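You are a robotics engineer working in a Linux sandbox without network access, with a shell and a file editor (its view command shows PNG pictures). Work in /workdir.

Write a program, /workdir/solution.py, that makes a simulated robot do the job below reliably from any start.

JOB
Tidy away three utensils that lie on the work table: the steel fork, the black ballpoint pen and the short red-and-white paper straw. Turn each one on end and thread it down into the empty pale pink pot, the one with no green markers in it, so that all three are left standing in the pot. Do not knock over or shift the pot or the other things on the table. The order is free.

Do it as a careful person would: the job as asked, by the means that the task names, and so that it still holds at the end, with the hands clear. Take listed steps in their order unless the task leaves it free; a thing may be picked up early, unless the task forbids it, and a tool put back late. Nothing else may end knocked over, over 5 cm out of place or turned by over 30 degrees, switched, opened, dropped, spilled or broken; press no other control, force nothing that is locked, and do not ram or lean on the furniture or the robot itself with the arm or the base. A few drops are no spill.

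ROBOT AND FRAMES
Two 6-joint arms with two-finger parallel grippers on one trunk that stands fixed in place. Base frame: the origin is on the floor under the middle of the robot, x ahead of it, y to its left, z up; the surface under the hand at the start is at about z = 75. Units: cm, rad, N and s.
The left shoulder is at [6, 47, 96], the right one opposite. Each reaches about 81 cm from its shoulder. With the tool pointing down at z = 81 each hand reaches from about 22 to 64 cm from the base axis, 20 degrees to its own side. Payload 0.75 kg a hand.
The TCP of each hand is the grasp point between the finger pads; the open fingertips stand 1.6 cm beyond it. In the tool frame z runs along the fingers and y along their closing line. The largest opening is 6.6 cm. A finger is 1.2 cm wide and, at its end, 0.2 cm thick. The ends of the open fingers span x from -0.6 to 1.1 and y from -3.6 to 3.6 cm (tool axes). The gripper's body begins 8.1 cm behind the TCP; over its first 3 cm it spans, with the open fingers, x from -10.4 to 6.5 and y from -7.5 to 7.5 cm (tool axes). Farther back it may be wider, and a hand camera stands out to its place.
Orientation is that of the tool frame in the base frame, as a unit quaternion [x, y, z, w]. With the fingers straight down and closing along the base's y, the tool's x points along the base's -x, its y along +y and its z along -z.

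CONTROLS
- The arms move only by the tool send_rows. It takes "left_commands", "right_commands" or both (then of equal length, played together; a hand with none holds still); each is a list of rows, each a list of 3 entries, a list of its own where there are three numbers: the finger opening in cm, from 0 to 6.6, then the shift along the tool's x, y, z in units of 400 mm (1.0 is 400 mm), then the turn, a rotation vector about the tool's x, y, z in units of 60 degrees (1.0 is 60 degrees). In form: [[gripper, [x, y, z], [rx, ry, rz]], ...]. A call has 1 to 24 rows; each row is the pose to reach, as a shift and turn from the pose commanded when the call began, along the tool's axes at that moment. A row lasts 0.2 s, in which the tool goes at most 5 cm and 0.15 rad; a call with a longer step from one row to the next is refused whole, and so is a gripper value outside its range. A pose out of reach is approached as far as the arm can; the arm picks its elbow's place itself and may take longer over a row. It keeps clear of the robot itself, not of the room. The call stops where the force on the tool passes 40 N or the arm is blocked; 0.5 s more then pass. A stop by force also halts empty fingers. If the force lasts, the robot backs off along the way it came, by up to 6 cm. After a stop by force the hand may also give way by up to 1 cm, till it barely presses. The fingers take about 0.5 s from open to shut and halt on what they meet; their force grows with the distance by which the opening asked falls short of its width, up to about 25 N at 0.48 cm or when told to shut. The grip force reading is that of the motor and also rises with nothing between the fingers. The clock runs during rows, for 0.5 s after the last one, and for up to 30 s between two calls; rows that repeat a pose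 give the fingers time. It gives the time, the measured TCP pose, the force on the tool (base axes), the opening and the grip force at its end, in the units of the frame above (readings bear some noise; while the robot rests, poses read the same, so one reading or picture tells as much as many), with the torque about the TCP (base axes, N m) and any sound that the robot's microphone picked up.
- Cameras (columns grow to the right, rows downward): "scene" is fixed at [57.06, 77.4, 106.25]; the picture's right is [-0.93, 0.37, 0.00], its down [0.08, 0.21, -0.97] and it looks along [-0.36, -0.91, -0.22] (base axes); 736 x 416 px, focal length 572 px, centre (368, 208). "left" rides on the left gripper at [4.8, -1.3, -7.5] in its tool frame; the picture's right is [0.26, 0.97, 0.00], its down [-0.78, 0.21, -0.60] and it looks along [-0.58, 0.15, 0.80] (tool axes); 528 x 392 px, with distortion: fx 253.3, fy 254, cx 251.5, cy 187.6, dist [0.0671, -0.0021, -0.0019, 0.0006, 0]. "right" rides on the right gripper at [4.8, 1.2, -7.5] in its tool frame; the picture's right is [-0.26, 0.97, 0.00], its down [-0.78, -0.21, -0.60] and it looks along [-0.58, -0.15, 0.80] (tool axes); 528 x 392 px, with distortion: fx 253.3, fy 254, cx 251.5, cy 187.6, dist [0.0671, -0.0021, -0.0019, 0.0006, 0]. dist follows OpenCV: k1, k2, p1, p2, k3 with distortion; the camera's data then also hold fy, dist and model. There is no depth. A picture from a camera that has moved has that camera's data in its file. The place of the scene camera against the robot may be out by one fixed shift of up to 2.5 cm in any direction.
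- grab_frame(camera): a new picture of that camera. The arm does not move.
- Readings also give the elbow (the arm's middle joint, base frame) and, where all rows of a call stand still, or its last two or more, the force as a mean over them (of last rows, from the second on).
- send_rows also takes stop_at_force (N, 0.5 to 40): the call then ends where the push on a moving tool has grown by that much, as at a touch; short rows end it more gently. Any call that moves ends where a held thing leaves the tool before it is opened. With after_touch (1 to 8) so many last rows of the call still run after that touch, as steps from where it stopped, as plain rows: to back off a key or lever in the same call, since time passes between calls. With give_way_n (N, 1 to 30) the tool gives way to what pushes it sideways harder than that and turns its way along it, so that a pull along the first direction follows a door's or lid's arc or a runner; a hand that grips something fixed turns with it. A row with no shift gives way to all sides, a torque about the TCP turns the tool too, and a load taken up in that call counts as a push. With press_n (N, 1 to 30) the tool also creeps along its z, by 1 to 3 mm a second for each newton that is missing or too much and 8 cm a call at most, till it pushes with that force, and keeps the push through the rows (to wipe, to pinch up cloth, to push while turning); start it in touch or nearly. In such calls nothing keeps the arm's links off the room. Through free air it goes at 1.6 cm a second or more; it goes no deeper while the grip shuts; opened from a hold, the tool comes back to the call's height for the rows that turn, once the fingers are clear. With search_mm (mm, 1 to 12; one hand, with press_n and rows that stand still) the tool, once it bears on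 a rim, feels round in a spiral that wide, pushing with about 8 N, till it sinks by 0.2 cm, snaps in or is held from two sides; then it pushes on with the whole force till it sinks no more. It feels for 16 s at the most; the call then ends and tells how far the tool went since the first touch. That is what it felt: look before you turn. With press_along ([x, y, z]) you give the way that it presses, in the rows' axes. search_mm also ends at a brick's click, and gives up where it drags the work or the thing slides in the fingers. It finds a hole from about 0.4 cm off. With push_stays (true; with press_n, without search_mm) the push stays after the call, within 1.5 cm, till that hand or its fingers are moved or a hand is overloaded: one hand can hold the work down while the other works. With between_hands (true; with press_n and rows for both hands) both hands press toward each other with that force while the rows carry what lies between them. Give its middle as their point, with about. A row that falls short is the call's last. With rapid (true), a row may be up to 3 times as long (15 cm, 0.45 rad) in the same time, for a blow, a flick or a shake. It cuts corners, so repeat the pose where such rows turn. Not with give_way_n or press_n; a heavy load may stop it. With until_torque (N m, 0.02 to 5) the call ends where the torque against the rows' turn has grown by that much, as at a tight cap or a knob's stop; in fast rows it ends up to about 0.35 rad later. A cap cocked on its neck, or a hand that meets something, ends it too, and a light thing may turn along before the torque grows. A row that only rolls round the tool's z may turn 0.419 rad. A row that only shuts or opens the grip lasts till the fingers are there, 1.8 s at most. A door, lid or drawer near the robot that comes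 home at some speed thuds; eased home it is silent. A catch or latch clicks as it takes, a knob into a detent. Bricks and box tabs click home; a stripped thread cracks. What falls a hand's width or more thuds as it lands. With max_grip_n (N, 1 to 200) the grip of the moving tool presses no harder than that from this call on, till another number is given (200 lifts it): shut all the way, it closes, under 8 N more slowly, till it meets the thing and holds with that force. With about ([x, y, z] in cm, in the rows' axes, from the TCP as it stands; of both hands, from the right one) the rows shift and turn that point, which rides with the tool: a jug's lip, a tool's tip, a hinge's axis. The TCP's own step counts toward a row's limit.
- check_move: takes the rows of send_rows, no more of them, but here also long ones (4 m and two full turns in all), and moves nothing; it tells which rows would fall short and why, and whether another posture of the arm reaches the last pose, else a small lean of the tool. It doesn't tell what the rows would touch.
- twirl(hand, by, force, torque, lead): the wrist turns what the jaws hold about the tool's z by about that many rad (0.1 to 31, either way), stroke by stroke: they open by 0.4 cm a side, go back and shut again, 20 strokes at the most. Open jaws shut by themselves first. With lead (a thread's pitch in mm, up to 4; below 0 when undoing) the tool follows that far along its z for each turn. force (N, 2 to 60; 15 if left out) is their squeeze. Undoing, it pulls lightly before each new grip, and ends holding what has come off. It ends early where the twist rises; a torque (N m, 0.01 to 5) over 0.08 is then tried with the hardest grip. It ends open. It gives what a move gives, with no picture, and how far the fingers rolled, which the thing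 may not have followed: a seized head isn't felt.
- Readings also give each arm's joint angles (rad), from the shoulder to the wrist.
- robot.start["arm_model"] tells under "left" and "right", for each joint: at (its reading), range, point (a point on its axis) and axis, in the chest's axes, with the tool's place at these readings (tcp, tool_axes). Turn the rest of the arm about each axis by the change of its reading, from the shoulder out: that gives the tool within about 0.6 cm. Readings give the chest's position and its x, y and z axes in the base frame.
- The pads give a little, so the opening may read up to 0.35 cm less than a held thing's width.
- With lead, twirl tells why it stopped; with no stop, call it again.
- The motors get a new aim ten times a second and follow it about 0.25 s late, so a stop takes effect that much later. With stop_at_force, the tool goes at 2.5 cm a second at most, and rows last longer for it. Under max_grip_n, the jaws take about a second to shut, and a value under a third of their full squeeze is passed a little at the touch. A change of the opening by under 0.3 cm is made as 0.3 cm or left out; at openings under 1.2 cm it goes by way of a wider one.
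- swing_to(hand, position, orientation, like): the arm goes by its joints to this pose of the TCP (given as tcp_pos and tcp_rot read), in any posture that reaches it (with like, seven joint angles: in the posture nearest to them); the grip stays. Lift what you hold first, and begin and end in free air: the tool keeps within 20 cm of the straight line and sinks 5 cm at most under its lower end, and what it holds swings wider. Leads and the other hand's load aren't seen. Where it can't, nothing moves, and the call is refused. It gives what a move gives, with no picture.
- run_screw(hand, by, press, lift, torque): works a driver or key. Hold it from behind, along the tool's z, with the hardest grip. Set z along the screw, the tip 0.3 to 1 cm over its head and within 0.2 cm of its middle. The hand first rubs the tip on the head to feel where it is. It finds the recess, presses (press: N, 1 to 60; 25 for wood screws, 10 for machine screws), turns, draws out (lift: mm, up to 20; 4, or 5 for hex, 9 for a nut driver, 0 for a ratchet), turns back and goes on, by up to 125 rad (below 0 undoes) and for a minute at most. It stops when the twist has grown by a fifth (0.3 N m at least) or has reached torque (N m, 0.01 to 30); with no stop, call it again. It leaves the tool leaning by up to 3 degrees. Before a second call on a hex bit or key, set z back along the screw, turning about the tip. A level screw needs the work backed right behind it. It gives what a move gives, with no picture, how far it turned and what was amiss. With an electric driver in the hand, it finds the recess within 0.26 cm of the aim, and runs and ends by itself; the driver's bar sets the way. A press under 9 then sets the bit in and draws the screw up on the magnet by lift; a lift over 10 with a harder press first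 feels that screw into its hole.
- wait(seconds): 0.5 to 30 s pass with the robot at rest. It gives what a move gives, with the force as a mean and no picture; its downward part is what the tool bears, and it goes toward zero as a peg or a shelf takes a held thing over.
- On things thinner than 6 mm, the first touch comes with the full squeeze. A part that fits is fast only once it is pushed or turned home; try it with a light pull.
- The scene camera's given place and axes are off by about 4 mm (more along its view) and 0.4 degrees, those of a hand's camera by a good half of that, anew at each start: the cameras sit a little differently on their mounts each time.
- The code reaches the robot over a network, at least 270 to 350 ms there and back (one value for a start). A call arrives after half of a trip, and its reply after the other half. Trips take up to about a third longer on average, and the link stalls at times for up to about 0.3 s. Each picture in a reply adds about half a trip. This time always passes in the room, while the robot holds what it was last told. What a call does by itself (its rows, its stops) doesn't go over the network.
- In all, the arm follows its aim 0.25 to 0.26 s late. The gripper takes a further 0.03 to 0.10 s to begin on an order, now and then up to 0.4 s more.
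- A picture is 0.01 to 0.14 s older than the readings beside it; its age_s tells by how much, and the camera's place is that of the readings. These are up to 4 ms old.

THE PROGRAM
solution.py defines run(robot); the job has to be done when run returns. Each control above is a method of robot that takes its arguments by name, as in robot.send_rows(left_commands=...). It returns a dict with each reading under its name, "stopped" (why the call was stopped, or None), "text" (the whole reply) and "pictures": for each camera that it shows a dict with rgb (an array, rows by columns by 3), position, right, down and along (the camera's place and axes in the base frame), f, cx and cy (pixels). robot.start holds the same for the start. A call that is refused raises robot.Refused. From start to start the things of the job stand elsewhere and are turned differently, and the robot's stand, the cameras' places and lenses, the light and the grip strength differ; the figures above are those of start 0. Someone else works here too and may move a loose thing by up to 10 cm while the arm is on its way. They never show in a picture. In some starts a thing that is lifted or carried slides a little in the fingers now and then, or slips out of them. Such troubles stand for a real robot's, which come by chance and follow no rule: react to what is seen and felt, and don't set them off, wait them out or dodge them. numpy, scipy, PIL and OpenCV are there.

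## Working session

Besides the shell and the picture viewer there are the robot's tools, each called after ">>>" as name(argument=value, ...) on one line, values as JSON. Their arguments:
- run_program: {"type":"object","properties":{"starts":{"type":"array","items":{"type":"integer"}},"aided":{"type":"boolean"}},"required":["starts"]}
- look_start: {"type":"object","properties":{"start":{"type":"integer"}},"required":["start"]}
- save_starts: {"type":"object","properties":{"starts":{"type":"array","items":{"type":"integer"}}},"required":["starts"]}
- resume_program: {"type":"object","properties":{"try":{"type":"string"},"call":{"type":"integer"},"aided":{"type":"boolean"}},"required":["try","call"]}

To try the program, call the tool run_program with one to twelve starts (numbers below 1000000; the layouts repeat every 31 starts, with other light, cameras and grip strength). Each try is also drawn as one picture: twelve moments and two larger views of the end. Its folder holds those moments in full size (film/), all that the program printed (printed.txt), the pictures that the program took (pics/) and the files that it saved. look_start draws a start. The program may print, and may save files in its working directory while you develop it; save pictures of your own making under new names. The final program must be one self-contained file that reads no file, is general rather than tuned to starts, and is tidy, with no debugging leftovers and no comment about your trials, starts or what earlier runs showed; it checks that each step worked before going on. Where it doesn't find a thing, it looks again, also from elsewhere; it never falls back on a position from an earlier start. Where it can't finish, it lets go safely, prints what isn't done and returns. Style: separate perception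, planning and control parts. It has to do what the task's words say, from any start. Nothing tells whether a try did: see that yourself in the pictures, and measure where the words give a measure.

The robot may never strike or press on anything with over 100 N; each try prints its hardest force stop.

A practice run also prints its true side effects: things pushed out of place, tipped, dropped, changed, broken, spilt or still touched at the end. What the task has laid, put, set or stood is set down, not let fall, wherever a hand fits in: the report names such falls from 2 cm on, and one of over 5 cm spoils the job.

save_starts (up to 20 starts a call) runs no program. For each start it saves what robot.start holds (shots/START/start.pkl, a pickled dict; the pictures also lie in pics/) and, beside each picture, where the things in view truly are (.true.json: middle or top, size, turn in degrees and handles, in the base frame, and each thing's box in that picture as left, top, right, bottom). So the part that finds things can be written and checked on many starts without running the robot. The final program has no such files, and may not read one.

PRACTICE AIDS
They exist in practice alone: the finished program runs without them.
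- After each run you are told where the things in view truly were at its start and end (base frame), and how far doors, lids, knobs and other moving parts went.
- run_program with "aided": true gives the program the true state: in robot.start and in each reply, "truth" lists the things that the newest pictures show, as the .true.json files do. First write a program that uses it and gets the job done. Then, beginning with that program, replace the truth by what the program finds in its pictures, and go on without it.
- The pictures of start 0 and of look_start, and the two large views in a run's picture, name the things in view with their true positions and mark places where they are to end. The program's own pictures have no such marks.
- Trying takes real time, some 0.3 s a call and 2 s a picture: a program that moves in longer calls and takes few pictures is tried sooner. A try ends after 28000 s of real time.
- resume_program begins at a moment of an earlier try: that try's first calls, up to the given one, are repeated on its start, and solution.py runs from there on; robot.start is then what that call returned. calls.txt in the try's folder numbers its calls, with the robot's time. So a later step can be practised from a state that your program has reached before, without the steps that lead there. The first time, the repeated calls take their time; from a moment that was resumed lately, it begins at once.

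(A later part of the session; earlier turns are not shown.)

View /workdir/v/a.png

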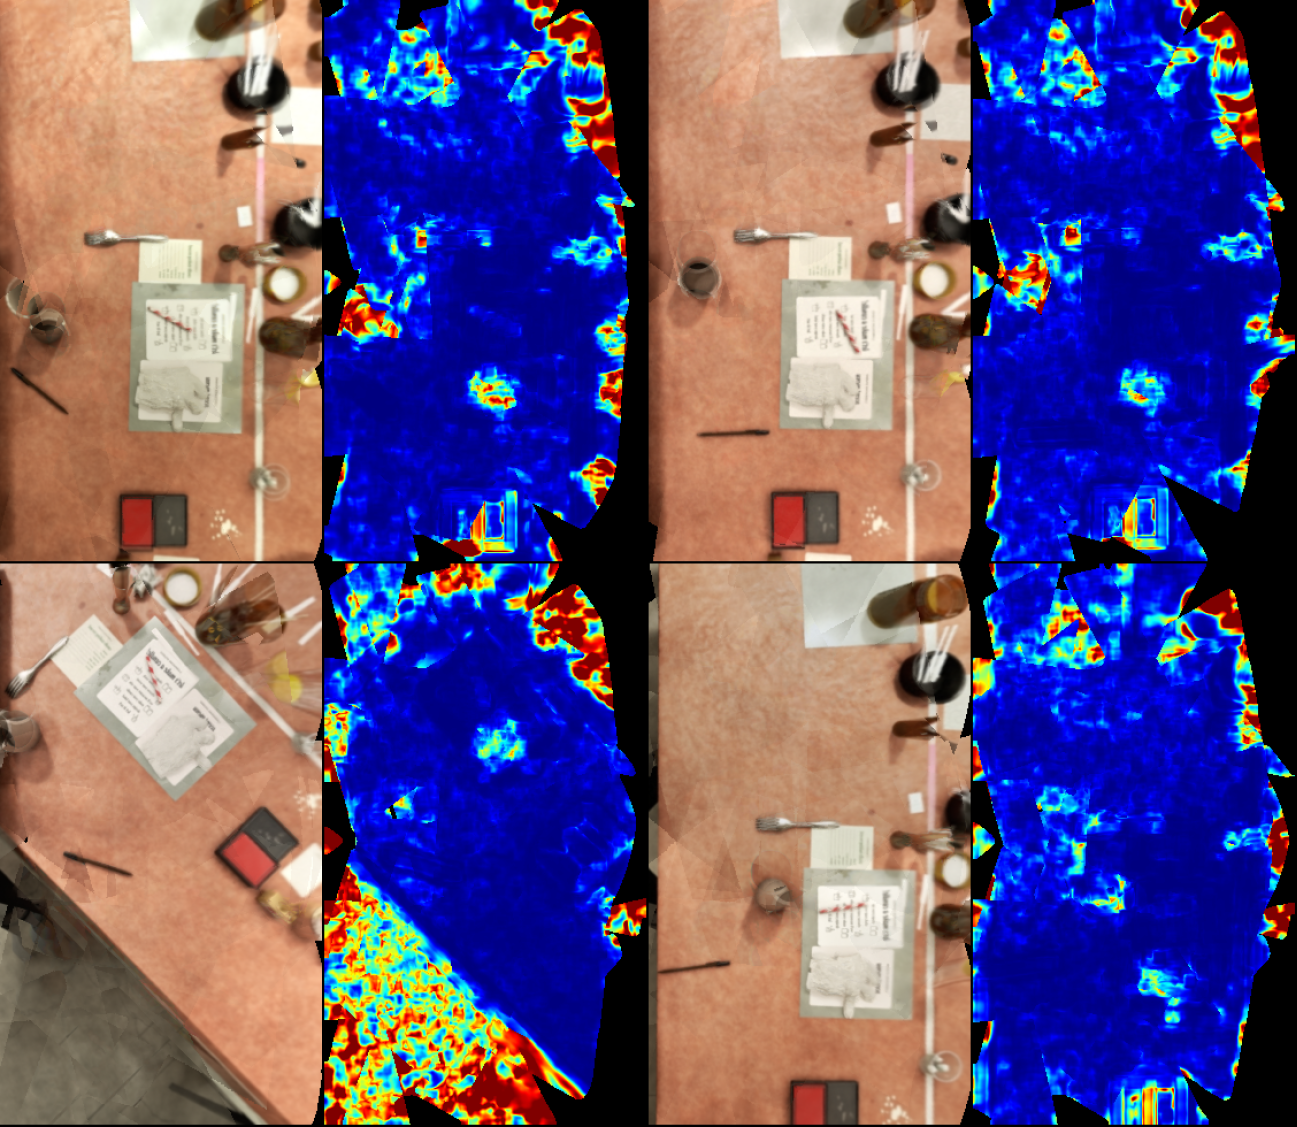

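```bash
cd /workdir; ls; ls src lib exp runs; cat src/a_head.py src/b_map.py
```

```text
exp
lib
pics
runs
sheet.py
shots
solution.py
src
start0
tool_list.py
v
exp:
dev.py
e1.py
e2.py
e3.py
e4.py
e5.py
truth.py

lib:
ba_test.py
base.py
data.py
fit_fr.py
fit_off.py
fric.py
fric2.py
plan_test.py
t1.py
t2.py
t3.py

runs:
003_start2
004_start19
004_start21
005_start8
006_start12
007_start13
008_start0
008_start3
009_start32
009_start35
009_start36
009_start37
009_start38
009_start41
009_start47
009_start48
009_start51
009_start56
009_start57
009_start61

src:
a_head.py
b_map.py
d_plan.py
e_control.py
f_job.py
"""Stand the paper straw, the ballpoint pen and the fork in the empty pot.

Parts: geometry, perception (table map, finders), planning (clearance, grasps,
insertions, routes), control (hands) and the job that ties them together.
Lengths are in cm, angles in rad and places in the base frame unless said otherwise.
"""
import functools
import itertools
import math
from dataclasses import dataclass, field

import cv2
import numpy as np
from scipy.optimize import least_squares
from scipy.spatial.transform import Rotation

SIDES = ("left", "right")
TABLE_Z = 75.0
UP = np.array([0.0, 0.0, 1.0])
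rad = math.radians

POT_RADIUS = 3.75
POT_BORE = 3.25
POT_RIM_Z = TABLE_Z + 8.8
POT_FLOOR_Z = TABLE_Z + 0.7

PLINTH_FRONT_X = 18.2
PLINTH_TOP_Z = 83.3
COLUMNS = ((0, 0, 4), (4, 47, 9), (4, -47, 9))    # x, y and radius of the pole and the arms' bases

OPEN = 6.6
FINGERTIP = np.array([0.85, 0.0, 1.6])    # tool frame: the tip's corner on the camera's side


@dataclass(frozen=True)
class Kind:
    """A utensil's measures. Its foot is the end that goes into the pot."""
    name: str
    length: float
    radius: float           # half its width at the foot
    foot_rise: float        # height of its axis over the surface it lies on, at the foot
    grip_rise: float        # and at the grip
    hold: float             # from the foot to the grip
    gaps: tuple             # finger gaps that mean it is held
    squeeze: float          # N
    opening: float          # finger gap for the approach
    stiffness: float        # reluctance to let the closing fingers turn it
    reversible: bool = True


STRAW = Kind("straw", 10.2, 0.35, 0.35, 0.35, 8.6, (0.3, 1.1), 8, 3.0, 1.0)
PEN = Kind("pen", 15.5, 0.42, 0.42, 0.42, 9.8, (0.3, 1.3), 200, 3.0, 1.5)
FORK = Kind("fork", 18.2, 0.75, 0.15, 1.0, 10.5, (0.12, 1.9), 200, 4.0, 5.0, reversible=False)


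# ============================================================================
# Geometry
# ============================================================================

def unit(v):
    v = np.asarray(v, float)
    return v / np.linalg.norm(v)


def heading(angle):
    return np.array([math.cos(angle), math.sin(angle), 0.0])


def azimuth(v):
    return math.atan2(v[1], v[0])


def wrap(angle):
    return (angle + math.pi) % (2 * math.pi) - math.pi


def rot(vector):
    return cv2.Rodrigues(np.array(vector, float))[0]


def rotvec(matrix):
    return Rotation.from_matrix(matrix).as_rotvec()


def rot_x(a):
    c, s = math.cos(a), math.sin(a)
    return np.array([[1, 0, 0], [0, c, -s], [0, s, c]])


def rot_y(a):
    c, s = math.cos(a), math.sin(a)
    return np.array([[c, 0, s], [0, 1, 0], [-s, 0, c]])


def rot_z(a):
    c, s = math.cos(a), math.sin(a)
    return np.array([[c, -s, 0], [s, c, 0], [0, 0, 1]])


def tool_axes(facing, lean, roll=0.0):
    """Fingers down, the camera looking toward `facing`; `lean` tips the fingers that way."""
    return rot_z(facing) @ rot_x(roll) @ rot_y(-lean) @ np.diag([-1.0, 1.0, -1.0])


@dataclass
class Pose:
    p: np.ndarray
    R: np.ndarray

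    def apply(self, points):
        return np.asarray(points, float) @ self.R.T + self.p

    def local(self, points):
        return (np.asarray(points, float) - self.p) @ self.R

    def then(self, other):
        return Pose(self.apply(other.p), self.R @ other.R)

    def inverse(self):
        return Pose(-self.p @ self.R, self.R.T)

    def shifted(self, by):
        return Pose(self.p + by, self.R)

    def toward(self, other, share):
        turn = rotvec(self.R.T @ other.R)
        return Pose(self.p + share * (other.p - self.p), self.R @ rot(share * turn))

    def apart(self, other):
        """Distance and angle to another pose."""
        cosine = (np.sum(self.R * other.R) - 1) / 2
        return np.linalg.norm(other.p - self.p), math.acos(min(1.0, max(-1.0, cosine)))


@dataclass
class Rod:
    """A utensil's place, in the base frame or, when held, in the tool frame."""
    kind: Kind
    foot: np.ndarray
    head: np.ndarray

    @property
    def middle(self):
        return (self.foot + self.head) / 2

    @property
    def footward(self):
        return unit(self.foot - self.head)

    def points(self, count=12):
        return np.linspace(self.foot, self.head, count)

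    def reversed(self):
        return Rod(self.kind, self.head, self.foot)

    def carried_by(self, pose):
        return Rod(self.kind, pose.apply(self.foot), pose.apply(self.head))

    def distance(self, points):
        """From points to its axis."""
        span = self.head - self.foot
        share = np.clip((points - self.foot) @ span / (span @ span), 0, 1)
        return np.linalg.norm(points - self.foot - share[..., None] * span, axis=-1)


class Kinematics:
    """Closed-form model of one arm, elbow up. Joint vectors have six entries."""

    LINK_TO_TOOL = np.array([[0.0, 0, 1], [0, 1, 0], [-1, 0, 0]])
    JOINTS = [0, 1, 3, 4, 5, 6]

    def __init__(self, start, side):
        model = start["arm_model"][side]
        points = np.array(model["point"])
        at = np.array(model["at"])[self.JOINTS]
        self.low, self.high = np.array(model["range"])[self.JOINTS].T
        self.sense = model["axis"][0][2]
        self.shoulder = points[1] + start["chest position"]
        upper, fore = points[3] - points[1], points[5] - points[3]
        self.upper, self.fore = np.linalg.norm(upper), np.linalg.norm(fore)
        self.hand = np.linalg.norm(model["tcp"] - points[5])
        out = heading(self.sense * at[0])
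        self.upper_zero = math.atan2(upper @ out, upper[2]) - at[1]
        self.fore_zero = math.atan2(-fore[2], fore @ out) - at[1] - at[2]

    def links(self, q):
        """Elbow, wrist and tool pose."""
        waist = rot_z(self.sense * q[0])
        rise, dip = q[1] + self.upper_zero, q[1] + q[2] + self.fore_zero
        elbow = self.shoulder + waist @ [math.sin(rise), 0, math.cos(rise)] * self.upper
        wrist = elbow + waist @ [math.cos(dip), 0, -math.sin(dip)] * self.fore
        axes = (waist @ rot_y(dip) @ rot_x(self.sense * q[3]) @ rot_y(q[4])
                @ rot_x(self.sense * q[5]) @ self.LINK_TO_TOOL)
        return elbow, wrist, Pose(wrist + self.hand * axes[:, 2], axes)

    def pose(self, q):
        return self.links(q)[2]

    def stretch(self, pose):
        """How far the wrist is short of the arm's full reach."""
        wrist = pose.p - self.hand * pose.R[:, 2] - self.shoulder
        return self.upper + self.fore - np.linalg.norm(wrist)

    def joints(self, pose):
        """Joint angles for a pose, limits aside; beyond reach, those of the stretched arm."""
        wrist = pose.p - self.hand * pose.R[:, 2] - self.shoulder
        waist, out = azimuth(wrist), math.hypot(wrist[0], wrist[1])
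        span = np.linalg.norm(wrist)
        cosine = (self.upper ** 2 + span ** 2 - self.fore ** 2) / (2 * self.upper * span)
        rise = math.atan2(out, wrist[2]) - math.acos(min(1.0, cosine))
        dip = math.atan2(self.upper * math.cos(rise) - wrist[2], out - self.upper * math.sin(rise))
        rest = (rot_z(waist) @ rot_y(dip)).T @ pose.R @ self.LINK_TO_TOOL.T
        shoulder = rise - self.upper_zero
        return np.array([self.sense * waist, shoulder, dip - self.fore_zero - shoulder,
                         self.sense * math.atan2(rest[1, 0], -rest[2, 0]),
                         math.acos(min(1.0, max(-1.0, rest[0, 0]))),
                         self.sense * math.atan2(rest[0, 1], rest[0, 2])])

    def slack(self, q):
        """Least distance of the joints from their limits and from a straight wrist or elbow."""
        return min((q - self.low).min(), (self.high - q).min(), q[4] - 0.15, q[2] - 0.42)


# ============================================================================
# Perception: pictures, and the table map that calibrates arms and cameras
# ============================================================================

def finger_hulls(gap):
    """Convex pieces that cover the two fingers, in the tool frame."""
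    blade = ([(x, y, 1.6) for x in (0.0, 0.85) for y in (0.0, 0.2)]
             + [(x, y, -4.2) for x in (-2.1, 2.0) for y in (0.55, 2.6)])
    bulge = [(1.1 + 1.35 * math.cos(a), y, -4.75 + 1.35 * math.sin(a))
             for a in np.radians([-60, -20, 20, 60, 100]) for y in (0.7, 3.0)]
    root = [(x, y, z) for x, z in ((2.3, -4.2), (-2.1, -4.2), (1.8, -7.0), (-2.7, -7.0))
            for y in (0.6, 2.8)]
    return [(np.array(piece) + [0, gap / 2, 0]) * [1, sign, 1]
            for piece in (blade, bulge, root) for sign in (1, -1)]


class Grid:
    """A level raster: column numbers grow with x, row numbers with y."""

    def __init__(self, low, high, cell):
        self.cell = cell
        self.origin = np.array(low[:2], float)
        self.size = tuple(max(1, int(round((high[k] - low[k]) / cell))) for k in (0, 1))

    @classmethod
    def around(cls, centre, reach, cell):
        centre = np.asarray(centre[:2], float)
        return cls(centre - reach, centre + reach, cell)

    def places(self, cells):
        return self.origin + self.cell * np.asarray(cells, float)

    def cells(self, places):
        return (np.asarray(places, float)[..., :2] - self.origin) / self.cell

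    def mesh(self):
        return np.meshgrid(*(np.float32(self.origin[k] + self.cell * np.arange(self.size[k]))
                             for k in (0, 1)))


class View:
    """One undistorted picture of a hand camera, with the camera's best known pose."""

    def __init__(self, picture, side, gap):
        self.side, self.gap = side, gap
        self.K = np.array([[picture["f"], 0, picture["cx"]],
                           [0, picture.get("fy", picture["f"]), picture["cy"]], [0, 0, 1]])
        raw = np.ascontiguousarray(picture["rgb"], np.uint8)
        dist = np.array(picture.get("dist", np.zeros(5)), float)
        self.rgb = cv2.undistort(raw, self.K, dist)
        self.frame = cv2.undistort(np.full(raw.shape[:2], 255, np.uint8), self.K, dist) == 255
        axes = np.array([picture["right"], picture["down"], picture["along"]], float).T
        self.reported = Pose(np.array(picture["position"], float), Rotation.from_matrix(axes).as_matrix())
        self.camera = self.reported
        self.tool = None            # true pose of the tool
        self.q = None               # joint readings
        self.clear = None           # pixels that the fingers do not cover
        self.nudge = np.zeros(6)    # what the arm's calibration leaves unexplained

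    def mask_fingers(self, mount, margin=7):
        covered = np.uint8(~self.frame)
        for hull in finger_hulls(self.gap):
            points = mount.local(hull)
            points[:, 2] = np.maximum(points[:, 2], 0.3)
            pixels = (points / points[:, 2:]) @ self.K.T
            cv2.fillConvexPoly(covered, cv2.convexHull(np.int32(pixels[:, :2])), 1)
        grown = cv2.dilate(covered, cv2.getStructuringElement(cv2.MORPH_ELLIPSE, (2 * margin + 1,) * 2))
        self.clear = np.uint8(grown == 0)

    def pixels(self, points):
        local = self.camera.local(points)
        depth = np.maximum(local[..., 2:], 1e-3)
        return (local / depth)[..., :2] @ self.K[:2, :2].T + self.K[:2, 2]

    def sees(self, points):
        """Which points fall on uncovered pixels."""
        pixels = np.rint(np.clip(self.pixels(points), -1, 9999)).astype(int)
        rows, columns = self.clear.shape
        u, v = pixels[..., 0], pixels[..., 1]
        inside = (u >= 0) & (u < columns) & (v >= 0) & (v < rows)
        return inside & (self.clear[v.clip(0, rows - 1), u.clip(0, columns - 1)] > 0)

    def sample(self, image, points):
        """Values of an image of this view at a table of 3-D points."""
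        pixels = np.float32(np.clip(self.pixels(points), -10, 9999))
        return cv2.remap(image, pixels[..., 0], pixels[..., 1], cv2.INTER_LINEAR,
                         borderMode=cv2.BORDER_REPLICATE)

    def homography(self, z=TABLE_Z, camera=None):
        """From (x, y) on a level plane to pixels."""
        camera = camera or self.camera
        return self.K @ np.c_[camera.R[0], camera.R[1], (z * UP - camera.p) @ camera.R]

    def rectify(self, image, grid, z=TABLE_Z, slant=1.6):
        """The image as seen from straight above on a level plane, and where that is valid."""
        to_plane = np.array([[grid.cell, 0, grid.origin[0]], [0, grid.cell, grid.origin[1]], [0, 0, 1]])
        warp = self.homography(z) @ to_plane
        eye, along = self.camera.p, self.camera.R[:, 2]
        height = eye[2] - z
        shrink = grid.cell * self.K[0, 0] / max(height, 1.0)
        if shrink > 1.2:
            image = cv2.GaussianBlur(image, (0, 0), 0.4 * shrink)
        flat = cv2.warpPerspective(image, warp, grid.size, flags=cv2.INTER_LINEAR | cv2.WARP_INVERSE_MAP)
        valid = cv2.warpPerspective(self.clear, warp, grid.size,
                                    flags=cv2.INTER_NEAREST | cv2.WARP_INVERSE_MAP) > 0
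        x, y = grid.mesh()
        x, y = x - eye[0], y - eye[1]
        valid &= (x * x + y * y < (slant * height) ** 2) & (x * along[0] + y * along[1] > height * along[2])
        return flat, valid


def transfer(homography, points):
    mapped = np.c_[points, np.ones(len(points))] @ homography.T
    return mapped[:, :2] / mapped[:, 2:]


def masked_blur(image, weight, sigma):
    total = cv2.GaussianBlur(weight, (0, 0), sigma) + 1e-4
    if image.ndim == 3:
        weight, total = weight[..., None], total[..., None]
    return cv2.GaussianBlur(image * weight, (0, 0), sigma) / total


def texture(view, grid):
    """Band-passed, contrast-normalised top view of the table, and where it is valid."""
    grey = np.log(np.float32(view.rgb).mean(axis=2) + 10)
    flat, valid = view.rectify(grey, grid)
    weight = np.float32(valid & (grid.mesh()[0] > PLINTH_FRONT_X + 1))
    band = masked_blur(flat, weight, 0.8) - masked_blur(flat, weight, 4)
    return band / np.sqrt(masked_blur(band * band, weight, 4) + 1e-5) * weight, weight


def peak_offset(before, peak, after):
    return 0.5 * (before - after) / (before - 2 * peak + after - 1e-9)


def match_views(first, second, grid, search, most=90):
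    """Pixel pairs at which two views show the same spot of the table, or None."""
    half, reach = 12, int(math.ceil(search / grid.cell))
    (a, a_ok), (b, b_ok) = texture(first, grid), texture(second, grid)
    window = (2 * half + 1,) * 2
    shared = cv2.blur(a_ok, window) * cv2.blur(b_ok, window) > 0.85
    step = max(7, int(math.sqrt(shared.sum() / most)))
    pad = half + reach
    a, b = np.pad(a, pad), np.pad(b, pad)
    pairs = []
    for row, column in np.argwhere(shared[::step, ::step]) * step:
        patch = a[row + reach:row + reach + window[0], column + reach:column + reach + window[0]]
        scores = cv2.matchTemplate(b[row:row + 2 * pad + 1, column:column + 2 * pad + 1],
                                   patch, cv2.TM_CCOEFF_NORMED)
        _, best, _, (i, j) = cv2.minMaxLoc(scores)
        if best > 0.5 and 0 < min(i, j) and max(i, j) < 2 * reach:
            pairs.append((column, row, column + i - reach + peak_offset(*scores[j, i - 1:i + 2]),
                          row + j - reach + peak_offset(*scores[j - 1:j + 2, i])))
    if len(pairs) < 12:
        return None
    pairs = np.array(pairs, float)
    found, inliers = cv2.findHomography(pairs[:, :2], pairs[:, 2:], cv2.RANSAC, 1.0)
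    if found is None or inliers.sum() < max(12, 0.35 * len(pairs)):
        return None
    pairs = pairs[inliers.ravel() > 0]
    return (transfer(first.homography(), grid.places(pairs[:, :2])),
            transfer(second.homography(), grid.places(pairs[:, 2:])))


class TableMap:
    """Ties the hand cameras' pictures together by the table's texture.

    The adjustment yields, for each arm, the offsets of its joint readings, the shift of
    its base and the seat of its camera, and with them the true pose of tool and camera.
    """

    ARM_PRIOR = np.r_[0.03, 0.01, 0.01, 0.06, 0.06, 0.07, [0.4] * 3, [0.18] * 3, [0.004] * 3]
    VIEW_PRIOR = np.r_[[0.06] * 3, [0.0025] * 3]
    AREA = Grid((PLINTH_FRONT_X, -80), (100, 80), 1.0)

    def __init__(self, start, arms):
        self.arms = arms
        self.errors = {side: np.zeros(len(self.ARM_PRIOR)) for side in SIDES}
        self.mounts = {}
        for side in SIDES:
            model = start["arm_model"][side]
            tool = arms[side].pose(np.array(model["at"])[Kinematics.JOINTS])
            self.mounts[side] = tool.inverse().then(View(start["pictures"][side], side, OPEN).reported)
        self.views, self.links = [], {}

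    def true_pose(self, side, readings, errors=None):
        errors = self.errors[side] if errors is None else errors
        return self.arms[side].pose(readings + errors[:6]).shifted(errors[6:9])

    def readings(self, side, pose):
        """Joint readings at which the tool truly has this pose."""
        errors = self.errors[side]
        return self.arms[side].joints(pose.shifted(-errors[6:9])) - errors[:6]

    def mount(self, side, errors=None):
        errors = self.errors[side] if errors is None else errors
        return Pose(self.mounts[side].p + errors[9:12], rot(errors[12:]) @ self.mounts[side].R)

    def _poses(self, view, errors, nudge):
        tool = self.true_pose(view.side, view.q, errors)
        tool = Pose(tool.p + nudge[:3], rot(nudge[3:]) @ tool.R)
        return tool, tool.then(self.mount(view.side, errors))

    def _place(self, view):
        view.tool, view.camera = self._poses(view, self.errors[view.side], view.nudge)

    def view(self, picture, side, gap):
        """A view posed by the calibration as it stands."""
        view = View(picture, side, gap)
        view.q = self.arms[side].joints(view.reported.then(self.mounts[side].inverse()))
        view.mask_fingers(self.mount(side))
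        self._place(view)
        return view

    def add(self, view, search=0.9):
        """Take a view into the map; tells whether it could be tied to earlier ones."""
        self.views.append(view)
        tied = self._link(len(self.views) - 1, search)
        if tied:
            self._adjust()
        return tied

    def rebuild(self):
        """Match all views anew, now that their poses are roughly right."""
        self.links = {}
        for index in range(1, len(self.views)):
            self._link(index, 0.9)
        self._adjust()

    def _link(self, index, search, partners=3):
        view = self.views[index]
        blank = np.zeros(view.clear.shape, np.uint8)
        seen = [other.rectify(blank, self.AREA)[1] for other in self.views[:index + 1]]
        overlaps = [seen[index] & other for other in seen[:index]]
        tied = 0
        for other in np.argsort([-overlap.sum() for overlap in overlaps])[:partners + 2]:
            cells = np.argwhere(overlaps[other])[:, ::-1]
            if len(cells) < 50 or tied == partners:
                break
            grid = Grid(self.AREA.places(cells.min(axis=0)) - search,
                        self.AREA.places(cells.max(axis=0)) + search, 0.15 if search < 2 else 0.22)
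            pairs = match_views(view, self.views[other], grid, search)
            if pairs is not None:
                self.links[index, other] = pairs
                tied += 1
        return tied > 0

    def _adjust(self, rounds=4):
        """Robust Gauss-Newton over both arms' errors and every view's nudge."""
        size = len(self.ARM_PRIOR)
        prior = np.r_[np.tile(self.ARM_PRIOR, 2), np.tile(self.VIEW_PRIOR, len(self.views))]
        for _ in range(rounds):
            state = np.concatenate([self.errors[side] for side in SIDES] + [v.nudge for v in self.views])
            normal, gradient = np.diag(prior ** -2.0), state / prior ** 2
            planes = [self._plane_slopes(view) for view in self.views]
            columns = [np.r_[size * SIDES.index(view.side) + np.arange(size), 2 * size + 6 * k + np.arange(6)]
                       for k, view in enumerate(self.views)]
            for (i, j), (at_i, at_j) in self.links.items():
                for source, target, origin, goal in ((i, j, at_i, at_j), (j, i, at_j, at_i)):
                    misfit, slopes = self._transfer_misfit(planes[source], planes[target], origin, goal)
                    weight = 0.5 / (1 + misfit ** 2)
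                    both = np.r_[columns[source], columns[target]]
                    np.add.at(normal, np.ix_(both, both), slopes.T @ (slopes * weight[:, None]))
                    np.add.at(gradient, both, slopes.T @ (misfit * weight))
            state = state - np.linalg.solve(normal, gradient)
            self.errors = {side: state[size * k:size * (k + 1)] for k, side in enumerate(SIDES)}
            for view, nudge in zip(self.views, state[2 * size:].reshape(-1, 6)):
                view.nudge = nudge
                self._place(view)

    def _plane_slopes(self, view, step=1e-5):
        """The view's table homography and its derivatives by the arm's errors and the nudge."""
        state = np.r_[self.errors[view.side], view.nudge]
        plane = view.homography()
        moved = [view.homography(camera=self._poses(view, x[:-6], x[-6:])[1])
                 for x in state + step * np.eye(len(state))]
        return plane, (np.array(moved) - plane) / step

    @staticmethod
    def _transfer_misfit(source, target, origin, goal):
        inverse = np.linalg.inv(source[0])
        across = target[0] @ inverse
        changes = np.concatenate([-across @ source[1] @ inverse, target[1] @ inverse])
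        points = np.c_[origin, np.ones(len(origin))]
        mapped = points @ across.T
        pixels = mapped[:, :2] / mapped[:, 2:]
        moved = np.einsum("kab,nb->nak", changes, points)
        slopes = (moved[:, :2] - pixels[..., None] * moved[:, 2:]) / mapped[:, 2:, None]
        return (pixels - goal).ravel(), slopes.reshape(-1, len(changes))
```

```bash
cd /workdir; cat src/d_plan.py
```

```text
# ============================================================================
# Planning
# ============================================================================

def box_points(xs, ys, zs, spacing=1.5):
    return np.array(list(itertools.product(
        *(np.linspace(low, high, math.ceil((high - low) / spacing) + 1) for low, high in (xs, ys, zs)))))


BODY = np.vstack([box_points((-3.0, 3.0), (-7.5, 7.5), (-10.5, -7.5)),        # rail
                  box_points((3.5, 6.5), (-2.8, 2.8), (-10.5, -7.2)),         # camera
                  box_points((-10.4, -4.4), (-2.8, 2.8), (-14.0, -8.1), 3),   # block opposite
                  box_points((-3.5, 3.5), (-3.5, 3.5), (-23.0, -13.0), 3.5)])  # wrist
SKEWS = np.radians([0, -10, 10, -20, 20, -30, 30, -40, 40])


@functools.lru_cache(maxsize=None)
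def finger_points(gap):
    """Points on both fingers and between them, in the tool frame."""
    hulls = finger_hulls(gap)
    edges = np.vstack([np.linspace(hulls[0][:4], hulls[0][4:], 7).reshape(-1, 3), hulls[2], hulls[4]])
    return np.vstack([edges * [1, share, 1] for share in (1, 0.4, -0.4, -1)])


@dataclass
class Scene:
    """What is known of the table."""
    pot: np.ndarray = None                          # middle of the rim
    lying: dict = field(default_factory=dict)       # rods by kind
    standing: dict = field(default_factory=dict)
    clutter: np.ndarray = None                      # over TableMap.AREA: 1 where the table is covered

    def clearance(self, points, ignore=None):
        """Least distance from points to the robot's stand, the pot and the utensils."""
        nearest = np.hypot(np.maximum(points[:, 0] - PLINTH_FRONT_X, 0),
                           np.maximum(points[:, 2] - PLINTH_TOP_Z, 0))
        for x, y, radius in COLUMNS:
            nearest = np.minimum(nearest, np.hypot(points[:, 0] - x, points[:, 1] - y) - radius)
        if self.pot is not None:
            radius = np.hypot(*(points - self.pot)[:, :2].T)
            across = np.maximum(np.maximum(radius - POT_RADIUS, POT_BORE - radius), 0)
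            nearest = np.minimum(nearest, np.hypot(across, np.maximum(points[:, 2] - POT_RIM_Z, 0)))
        for rod in [*self.lying.values(), *self.standing.values()]:
            if rod.kind != ignore:
                nearest = np.minimum(nearest, rod.distance(points) - rod.kind.radius)
        return nearest.min()

    def hand_clearance(self, pose, gap, ignore=None):
        body = pose.apply(BODY)
        return min(self.clearance(np.vstack([body, pose.apply(finger_points(gap))]), ignore),
                   body[:, 2].min() - TABLE_Z)

    def covered(self, points):
        if self.clutter is None:
            return np.zeros(len(points))
        cells = np.clip(np.rint(TableMap.AREA.cells(points)).astype(int), 0, np.array(TableMap.AREA.size) - 1)
        return self.clutter[cells[:, 1], cells[:, 0]]

    def overhang(self, pose):
        """How much of the hand's body hangs low over other things, from 0 to 1."""
        body = pose.apply(BODY)
        return np.mean(self.covered(body) * np.clip((TABLE_Z + 18 - body[:, 2]) / 12, 0, 1))

    def summit(self):
        """Height of the pot with what stands in it."""
        return max([POT_RIM_Z] + [rod.head[2] for rod in self.standing.values()])


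@dataclass
class Move:
    """A pose for one hand, the utensil's place in that hand, and how awkward it is."""
    side: str
    pose: Pose
    cargo: Rod
    cost: float


def shortfall(value, wanted):
    return max(0.0, 1 - value / wanted) ** 2


class Planner:
    EMPTY_FLOOR = TABLE_Z + 18      # lowest point of an empty hand on its way
    LADEN_FLOOR = TABLE_Z + 11      # and of a hand with its utensil
    FOOT_GAP = 0.5                  # between foot and pot floor when the fingers open
    RELEASE = 2.6                   # finger gap for letting go
    SHIFT_COST = 7.0                # of laying a utensil somewhere else first

    def __init__(self, table, scene):
        self.table, self.scene = table, scene

    def slack(self, side, *poses):
        arm = self.table.arms[side]
        return min(arm.slack(self.table.readings(side, pose)) for pose in poses)

    def outward(self, side, point):
        return azimuth(point - self.table.arms[side].shoulder)

    def within_reach(self, side, pose):
        """The pose, drawn toward the shoulder if it lies too far out."""
        arm = self.table.arms[side]
        for _ in range(30):
            if arm.stretch(pose) > 1.5:
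                break
            pose = pose.shifted(-heading(self.outward(side, pose.p - arm.hand * pose.R[:, 2])))
        return pose

    # ---- grasps ----

    def grasp(self, side, rod, lean, skew=0.0, hold=None, backward=False):
        """Fingertips on the surface astride a lying rod, leaning toward its foot.

        With a skew the fingers stand askew to the rod and turn it as they close.
        """
        kind = rod.kind
        hold = hold or kind.hold
        along = azimuth(rod.footward)
        spot = rod.foot - hold * heading(along) - kind.foot_rise * UP
        axes = tool_axes(along + skew + math.pi * backward, lean)
        pose = Pose(spot - axes @ FINGERTIP, axes)
        foot = spot + hold * heading(along + skew) + kind.foot_rise * UP
        cargo = Rod(kind, foot, foot + kind.length * unit(spot + kind.grip_rise * UP - foot))
        cost = self._stance_cost(side, pose, kind) + kind.stiffness * (skew / rad(15)) ** 2
        return Move(side, pose, cargo.carried_by(pose.inverse()), cost)

    def _stance_cost(self, side, pose, kind):
        slack = self.slack(side, pose, pose.shifted(4 * UP))
        clearance = self.scene.hand_clearance(pose, kind.opening, ignore=kind) if slack > 0.01 else 0
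        if clearance < 0.6:
            return math.inf
        return 14 * shortfall(clearance, 3.5) + 4 * shortfall(slack, 0.3) + 6 * self.scene.overhang(pose)

    def pick(self, rod, sides=SIDES):
        """The grasp that is best together with the insertion it leads to; its cost is that of both."""
        rods = [rod, rod.reversed()] if rod.kind.reversible else [rod]
        options = []
        for side, way, lean, skew in itertools.product(sides, rods, range(40, 4, -5), SKEWS):
            grasp = self.grasp(side, way, rad(lean), skew)
            grasp.cost += ((lean - 35) / 20) ** 2
            options.append((grasp, lean))
        best, onward = None, {}
        for grasp, lean in sorted(options, key=lambda option: option[0].cost):
            if grasp.cost >= (best.cost if best else math.inf):
                break
            if (grasp.side, lean) not in onward:
                onward[grasp.side, lean] = self.insertion(grasp.side, grasp.cargo)
            if onward[grasp.side, lean]:
                grasp.cost += onward[grasp.side, lean].cost
                best = grasp if not best or grasp.cost < best.cost else best
        return best

    def shift(self, rod):
        """A grasp and a set-down that bring the rod to a better place, or None."""
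        kind = rod.kind
        holds = (0.5, 0.3, 0.7) if kind.reversible else (kind.hold / kind.length, 0.42, 0.3)
        grasps = []
        for side, lean, skew, hold, backward in itertools.product(
                SIDES, (-30, -20, -10, 0, 5, 10, 20, 30, 40), SKEWS, holds, (False, True)):
            grasps.append(self.grasp(side, rod, rad(lean), skew, hold * kind.length, backward))
            grasps[-1].cost += ((lean - 10) / 40) ** 2 + 4 * abs(hold - holds[0])
        grasps.sort(key=lambda grasp: grasp.cost)
        usual = {side: self.insertion(side, self.grasp(side, rod, rad(35)).cargo) for side in SIDES}
        usual = {side: move.cost for side, move in usual.items() if move}
        best = None
        for side in SIDES:
            grasp = next(grasp for grasp in grasps if grasp.side == side)
            if not usual or grasp.cost == math.inf:
                continue
            for cost, place in self._free_places(rod):
                cost += grasp.cost + self.SHIFT_COST
                if best and cost + min(usual.values()) >= best[0].cost:
                    break
                turn = rot_z(azimuth(place.footward) - azimuth(grasp.cargo.carried_by(grasp.pose).footward))
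                axes = turn @ grasp.pose.R
                pose = Pose(place.foot - axes @ grasp.cargo.foot, axes)
                cost += self._stance_cost(side, pose, kind)
                if cost < math.inf:
                    cost += min(self.grasp(other, place, rad(35)).cost + usual[other] for other in usual)
                if cost < (best[0].cost if best else math.inf):
                    best = Move(side, grasp.pose, grasp.cargo, cost), pose
        return best

    def _free_places(self, rod):
        """Places on the bare table for a rod, as (cost, rod), the nearest first."""
        kind, places = rod.kind, []
        for dx, dy, turn in itertools.product(range(-24, 25, 4), range(-24, 25, 4), range(-180, 180, 30)):
            middle = np.array([rod.middle[0] + dx, rod.middle[1] + dy, TABLE_Z + kind.foot_rise])
            half = heading(azimuth(rod.footward) + rad(turn)) * kind.length / 2
            place = Rod(kind, middle + half, middle - half)
            cost = math.hypot(dx, dy) / 12 + abs(turn) / 120
            places.append((cost, place))
        for cost, place in sorted(places, key=lambda entry: entry[0]):
            points = place.points()
            if self.scene.covered(points).max() < 0.3 and self.scene.clearance(points, ignore=kind) > 4:
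                yield cost, place

    # ---- insertions ----

    def insertion(self, side, cargo):
        """The best pose with the utensil threaded into the pot, or None.

        The fingers lean toward the pot from its side; the utensil's head leans away from them.
        """
        scene, kind = self.scene, cargo.kind
        down = cargo.footward
        crook = math.atan2(-down[0], down[2])
        depth = POT_RIM_Z - POT_FLOOR_Z
        best = None
        for turn, tilt in itertools.product(np.radians(sorted(range(-180, 180, 15), key=abs)),
                                            np.radians([16, 10, 22, 28])):
            lean = crook - tilt
            if not 0 <= lean <= rad(60):
                continue
            axes = tool_axes(turn + math.pi, -lean)
            slant = axes @ down
            centred = scene.pot + slant * (depth - self.FOOT_GAP) / -slant[2] * [0.5, 0.5, 1]
            middle = Pose(centred - axes @ cargo.foot, axes)
            base_cost = (((tilt - rad(16)) / rad(10)) ** 2 + (max(0, lean - rad(42)) / rad(10)) ** 2
                         + (turn / rad(70)) ** 2)
            if best and base_cost >= best.cost:
                continue
            outside = self.hover(middle, cargo), self.standoff(side, middle, cargo)
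            slack = self.slack(side, middle, *outside)
            if slack < 0.03 or min(scene.hand_clearance(pose, 1.0, kind) for pose in outside) < 2:
                continue
            base_cost += 4 * shortfall(slack, 0.3)
            for ahead, aside in itertools.product((0, -0.6, 0.6), (0, -0.7, 0.7, -1.4, 1.4)):
                pose = middle.shifted(ahead * heading(turn) + aside * heading(turn + math.pi / 2))
                rod = cargo.carried_by(pose)
                inside = np.linspace(rod.foot, rod.foot - slant * depth / -slant[2], 10)
                to_wall = POT_BORE - kind.radius - np.hypot(*(inside - scene.pot)[:, :2].T).max()
                to_others = min([other.distance(rod.points(20)[2:]).min() - other.kind.radius - kind.radius
                                 for other in scene.standing.values()], default=9.0)
                cost = base_cost + 8 * shortfall(to_wall, 1.8) + 3 * shortfall(to_others, 1.0)
                if to_wall < 0.3 or (best and cost >= best.cost):
                    continue
                clearance = scene.hand_clearance(pose, self.RELEASE, ignore=kind)
                cost += 10 * shortfall(clearance, 1.6) + 6 * scene.overhang(pose)
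                if clearance > 0.1 and (not best or cost < best.cost):
                    best = Move(side, pose, cargo, cost)
        return best

    def hover(self, pose, cargo, height=None):
        """The pose drawn back along the utensil until its foot is at that height, or over everything."""
        rod = cargo.carried_by(pose)
        height = height or self.scene.summit() + 1.8
        return pose.shifted(rod.footward * (height - rod.foot[2]) / rod.footward[2])

    def standoff(self, side, pose, cargo):
        """Beside the pot, from where the hand's camera sees it past the fingertips."""
        turn = azimuth(pose.R[:, 2])
        axes = tool_axes(turn + math.pi, -rad(25))
        height = self.scene.summit() + 2.5 - (axes @ cargo.foot)[2] + (axes @ FINGERTIP)[2]
        sight = axes @ (FINGERTIP - self.table.mount(side).p)
        tips = self.scene.pot - 4.0 * heading(turn) + sight * (height - POT_RIM_Z) / sight[2]
        return Pose(tips - axes @ FINGERTIP, axes)

    # ---- looks and routes ----

    def look(self, side, point, facing, tilts=(15, 30, 45, 55), distances=(22, 26, 31)):
        """A pose from which the camera sees the point between the open fingertips, or None."""
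        mount = self.table.mount(side)
        sight = unit(FINGERTIP - mount.p)
        dip = math.atan2(-sight[0], sight[2])
        for swing, tilt, distance in itertools.product((0, -20, 20, -45, 45, -90, 90, 180), tilts, distances):
            axes = tool_axes(facing + rad(swing), rad(tilt) - dip)
            pose = Pose(point - axes @ (mount.p + distance * sight), axes)
            if (self.slack(side, pose) > 0.08 and self.lowest(pose) > TABLE_Z + 6
                    and self.scene.hand_clearance(pose, OPEN) > 3):
                return pose
        return None

    @staticmethod
    def outline(pose, cargo=None):
        parts = [BODY, finger_points(1.0), cargo.points()] if cargo else [BODY, finger_points(OPEN)]
        return pose.apply(np.vstack(parts))

    def lowest(self, pose, cargo=None):
        return self.outline(pose, cargo)[:, 2].min()

    def route(self, side, begin, goal, cargo=None, floor=None):
        """Joint stops that lead up from one pose, across, and down to another."""
        floor = floor or (self.LADEN_FLOOR if cargo else self.EMPTY_FLOOR)
        for extra in range(0, 19, 3):
            tops = [self.within_reach(side, pose.shifted(max(0, floor + extra - self.lowest(pose, cargo)) * UP))
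                    for pose in (begin, goal)]
            ends = [self.table.readings(side, pose) for pose in tops]
            outlines = [self.outline(self.table.true_pose(side, q), cargo) for q in np.linspace(*ends, 25)]
            if all(points[:, 2].min() > floor - 1.5 and self.scene.clearance(points) > 1.8 for points in outlines):
                break
        rise = [begin.toward(tops[0], share) for share in (0.25, 0.5, 0.75, 1)]
        fall = [tops[1].toward(goal, share) for share in (0, 0.25, 0.5, 0.75, 1)]
        return [self.table.readings(side, pose) for pose in rise + fall]
```

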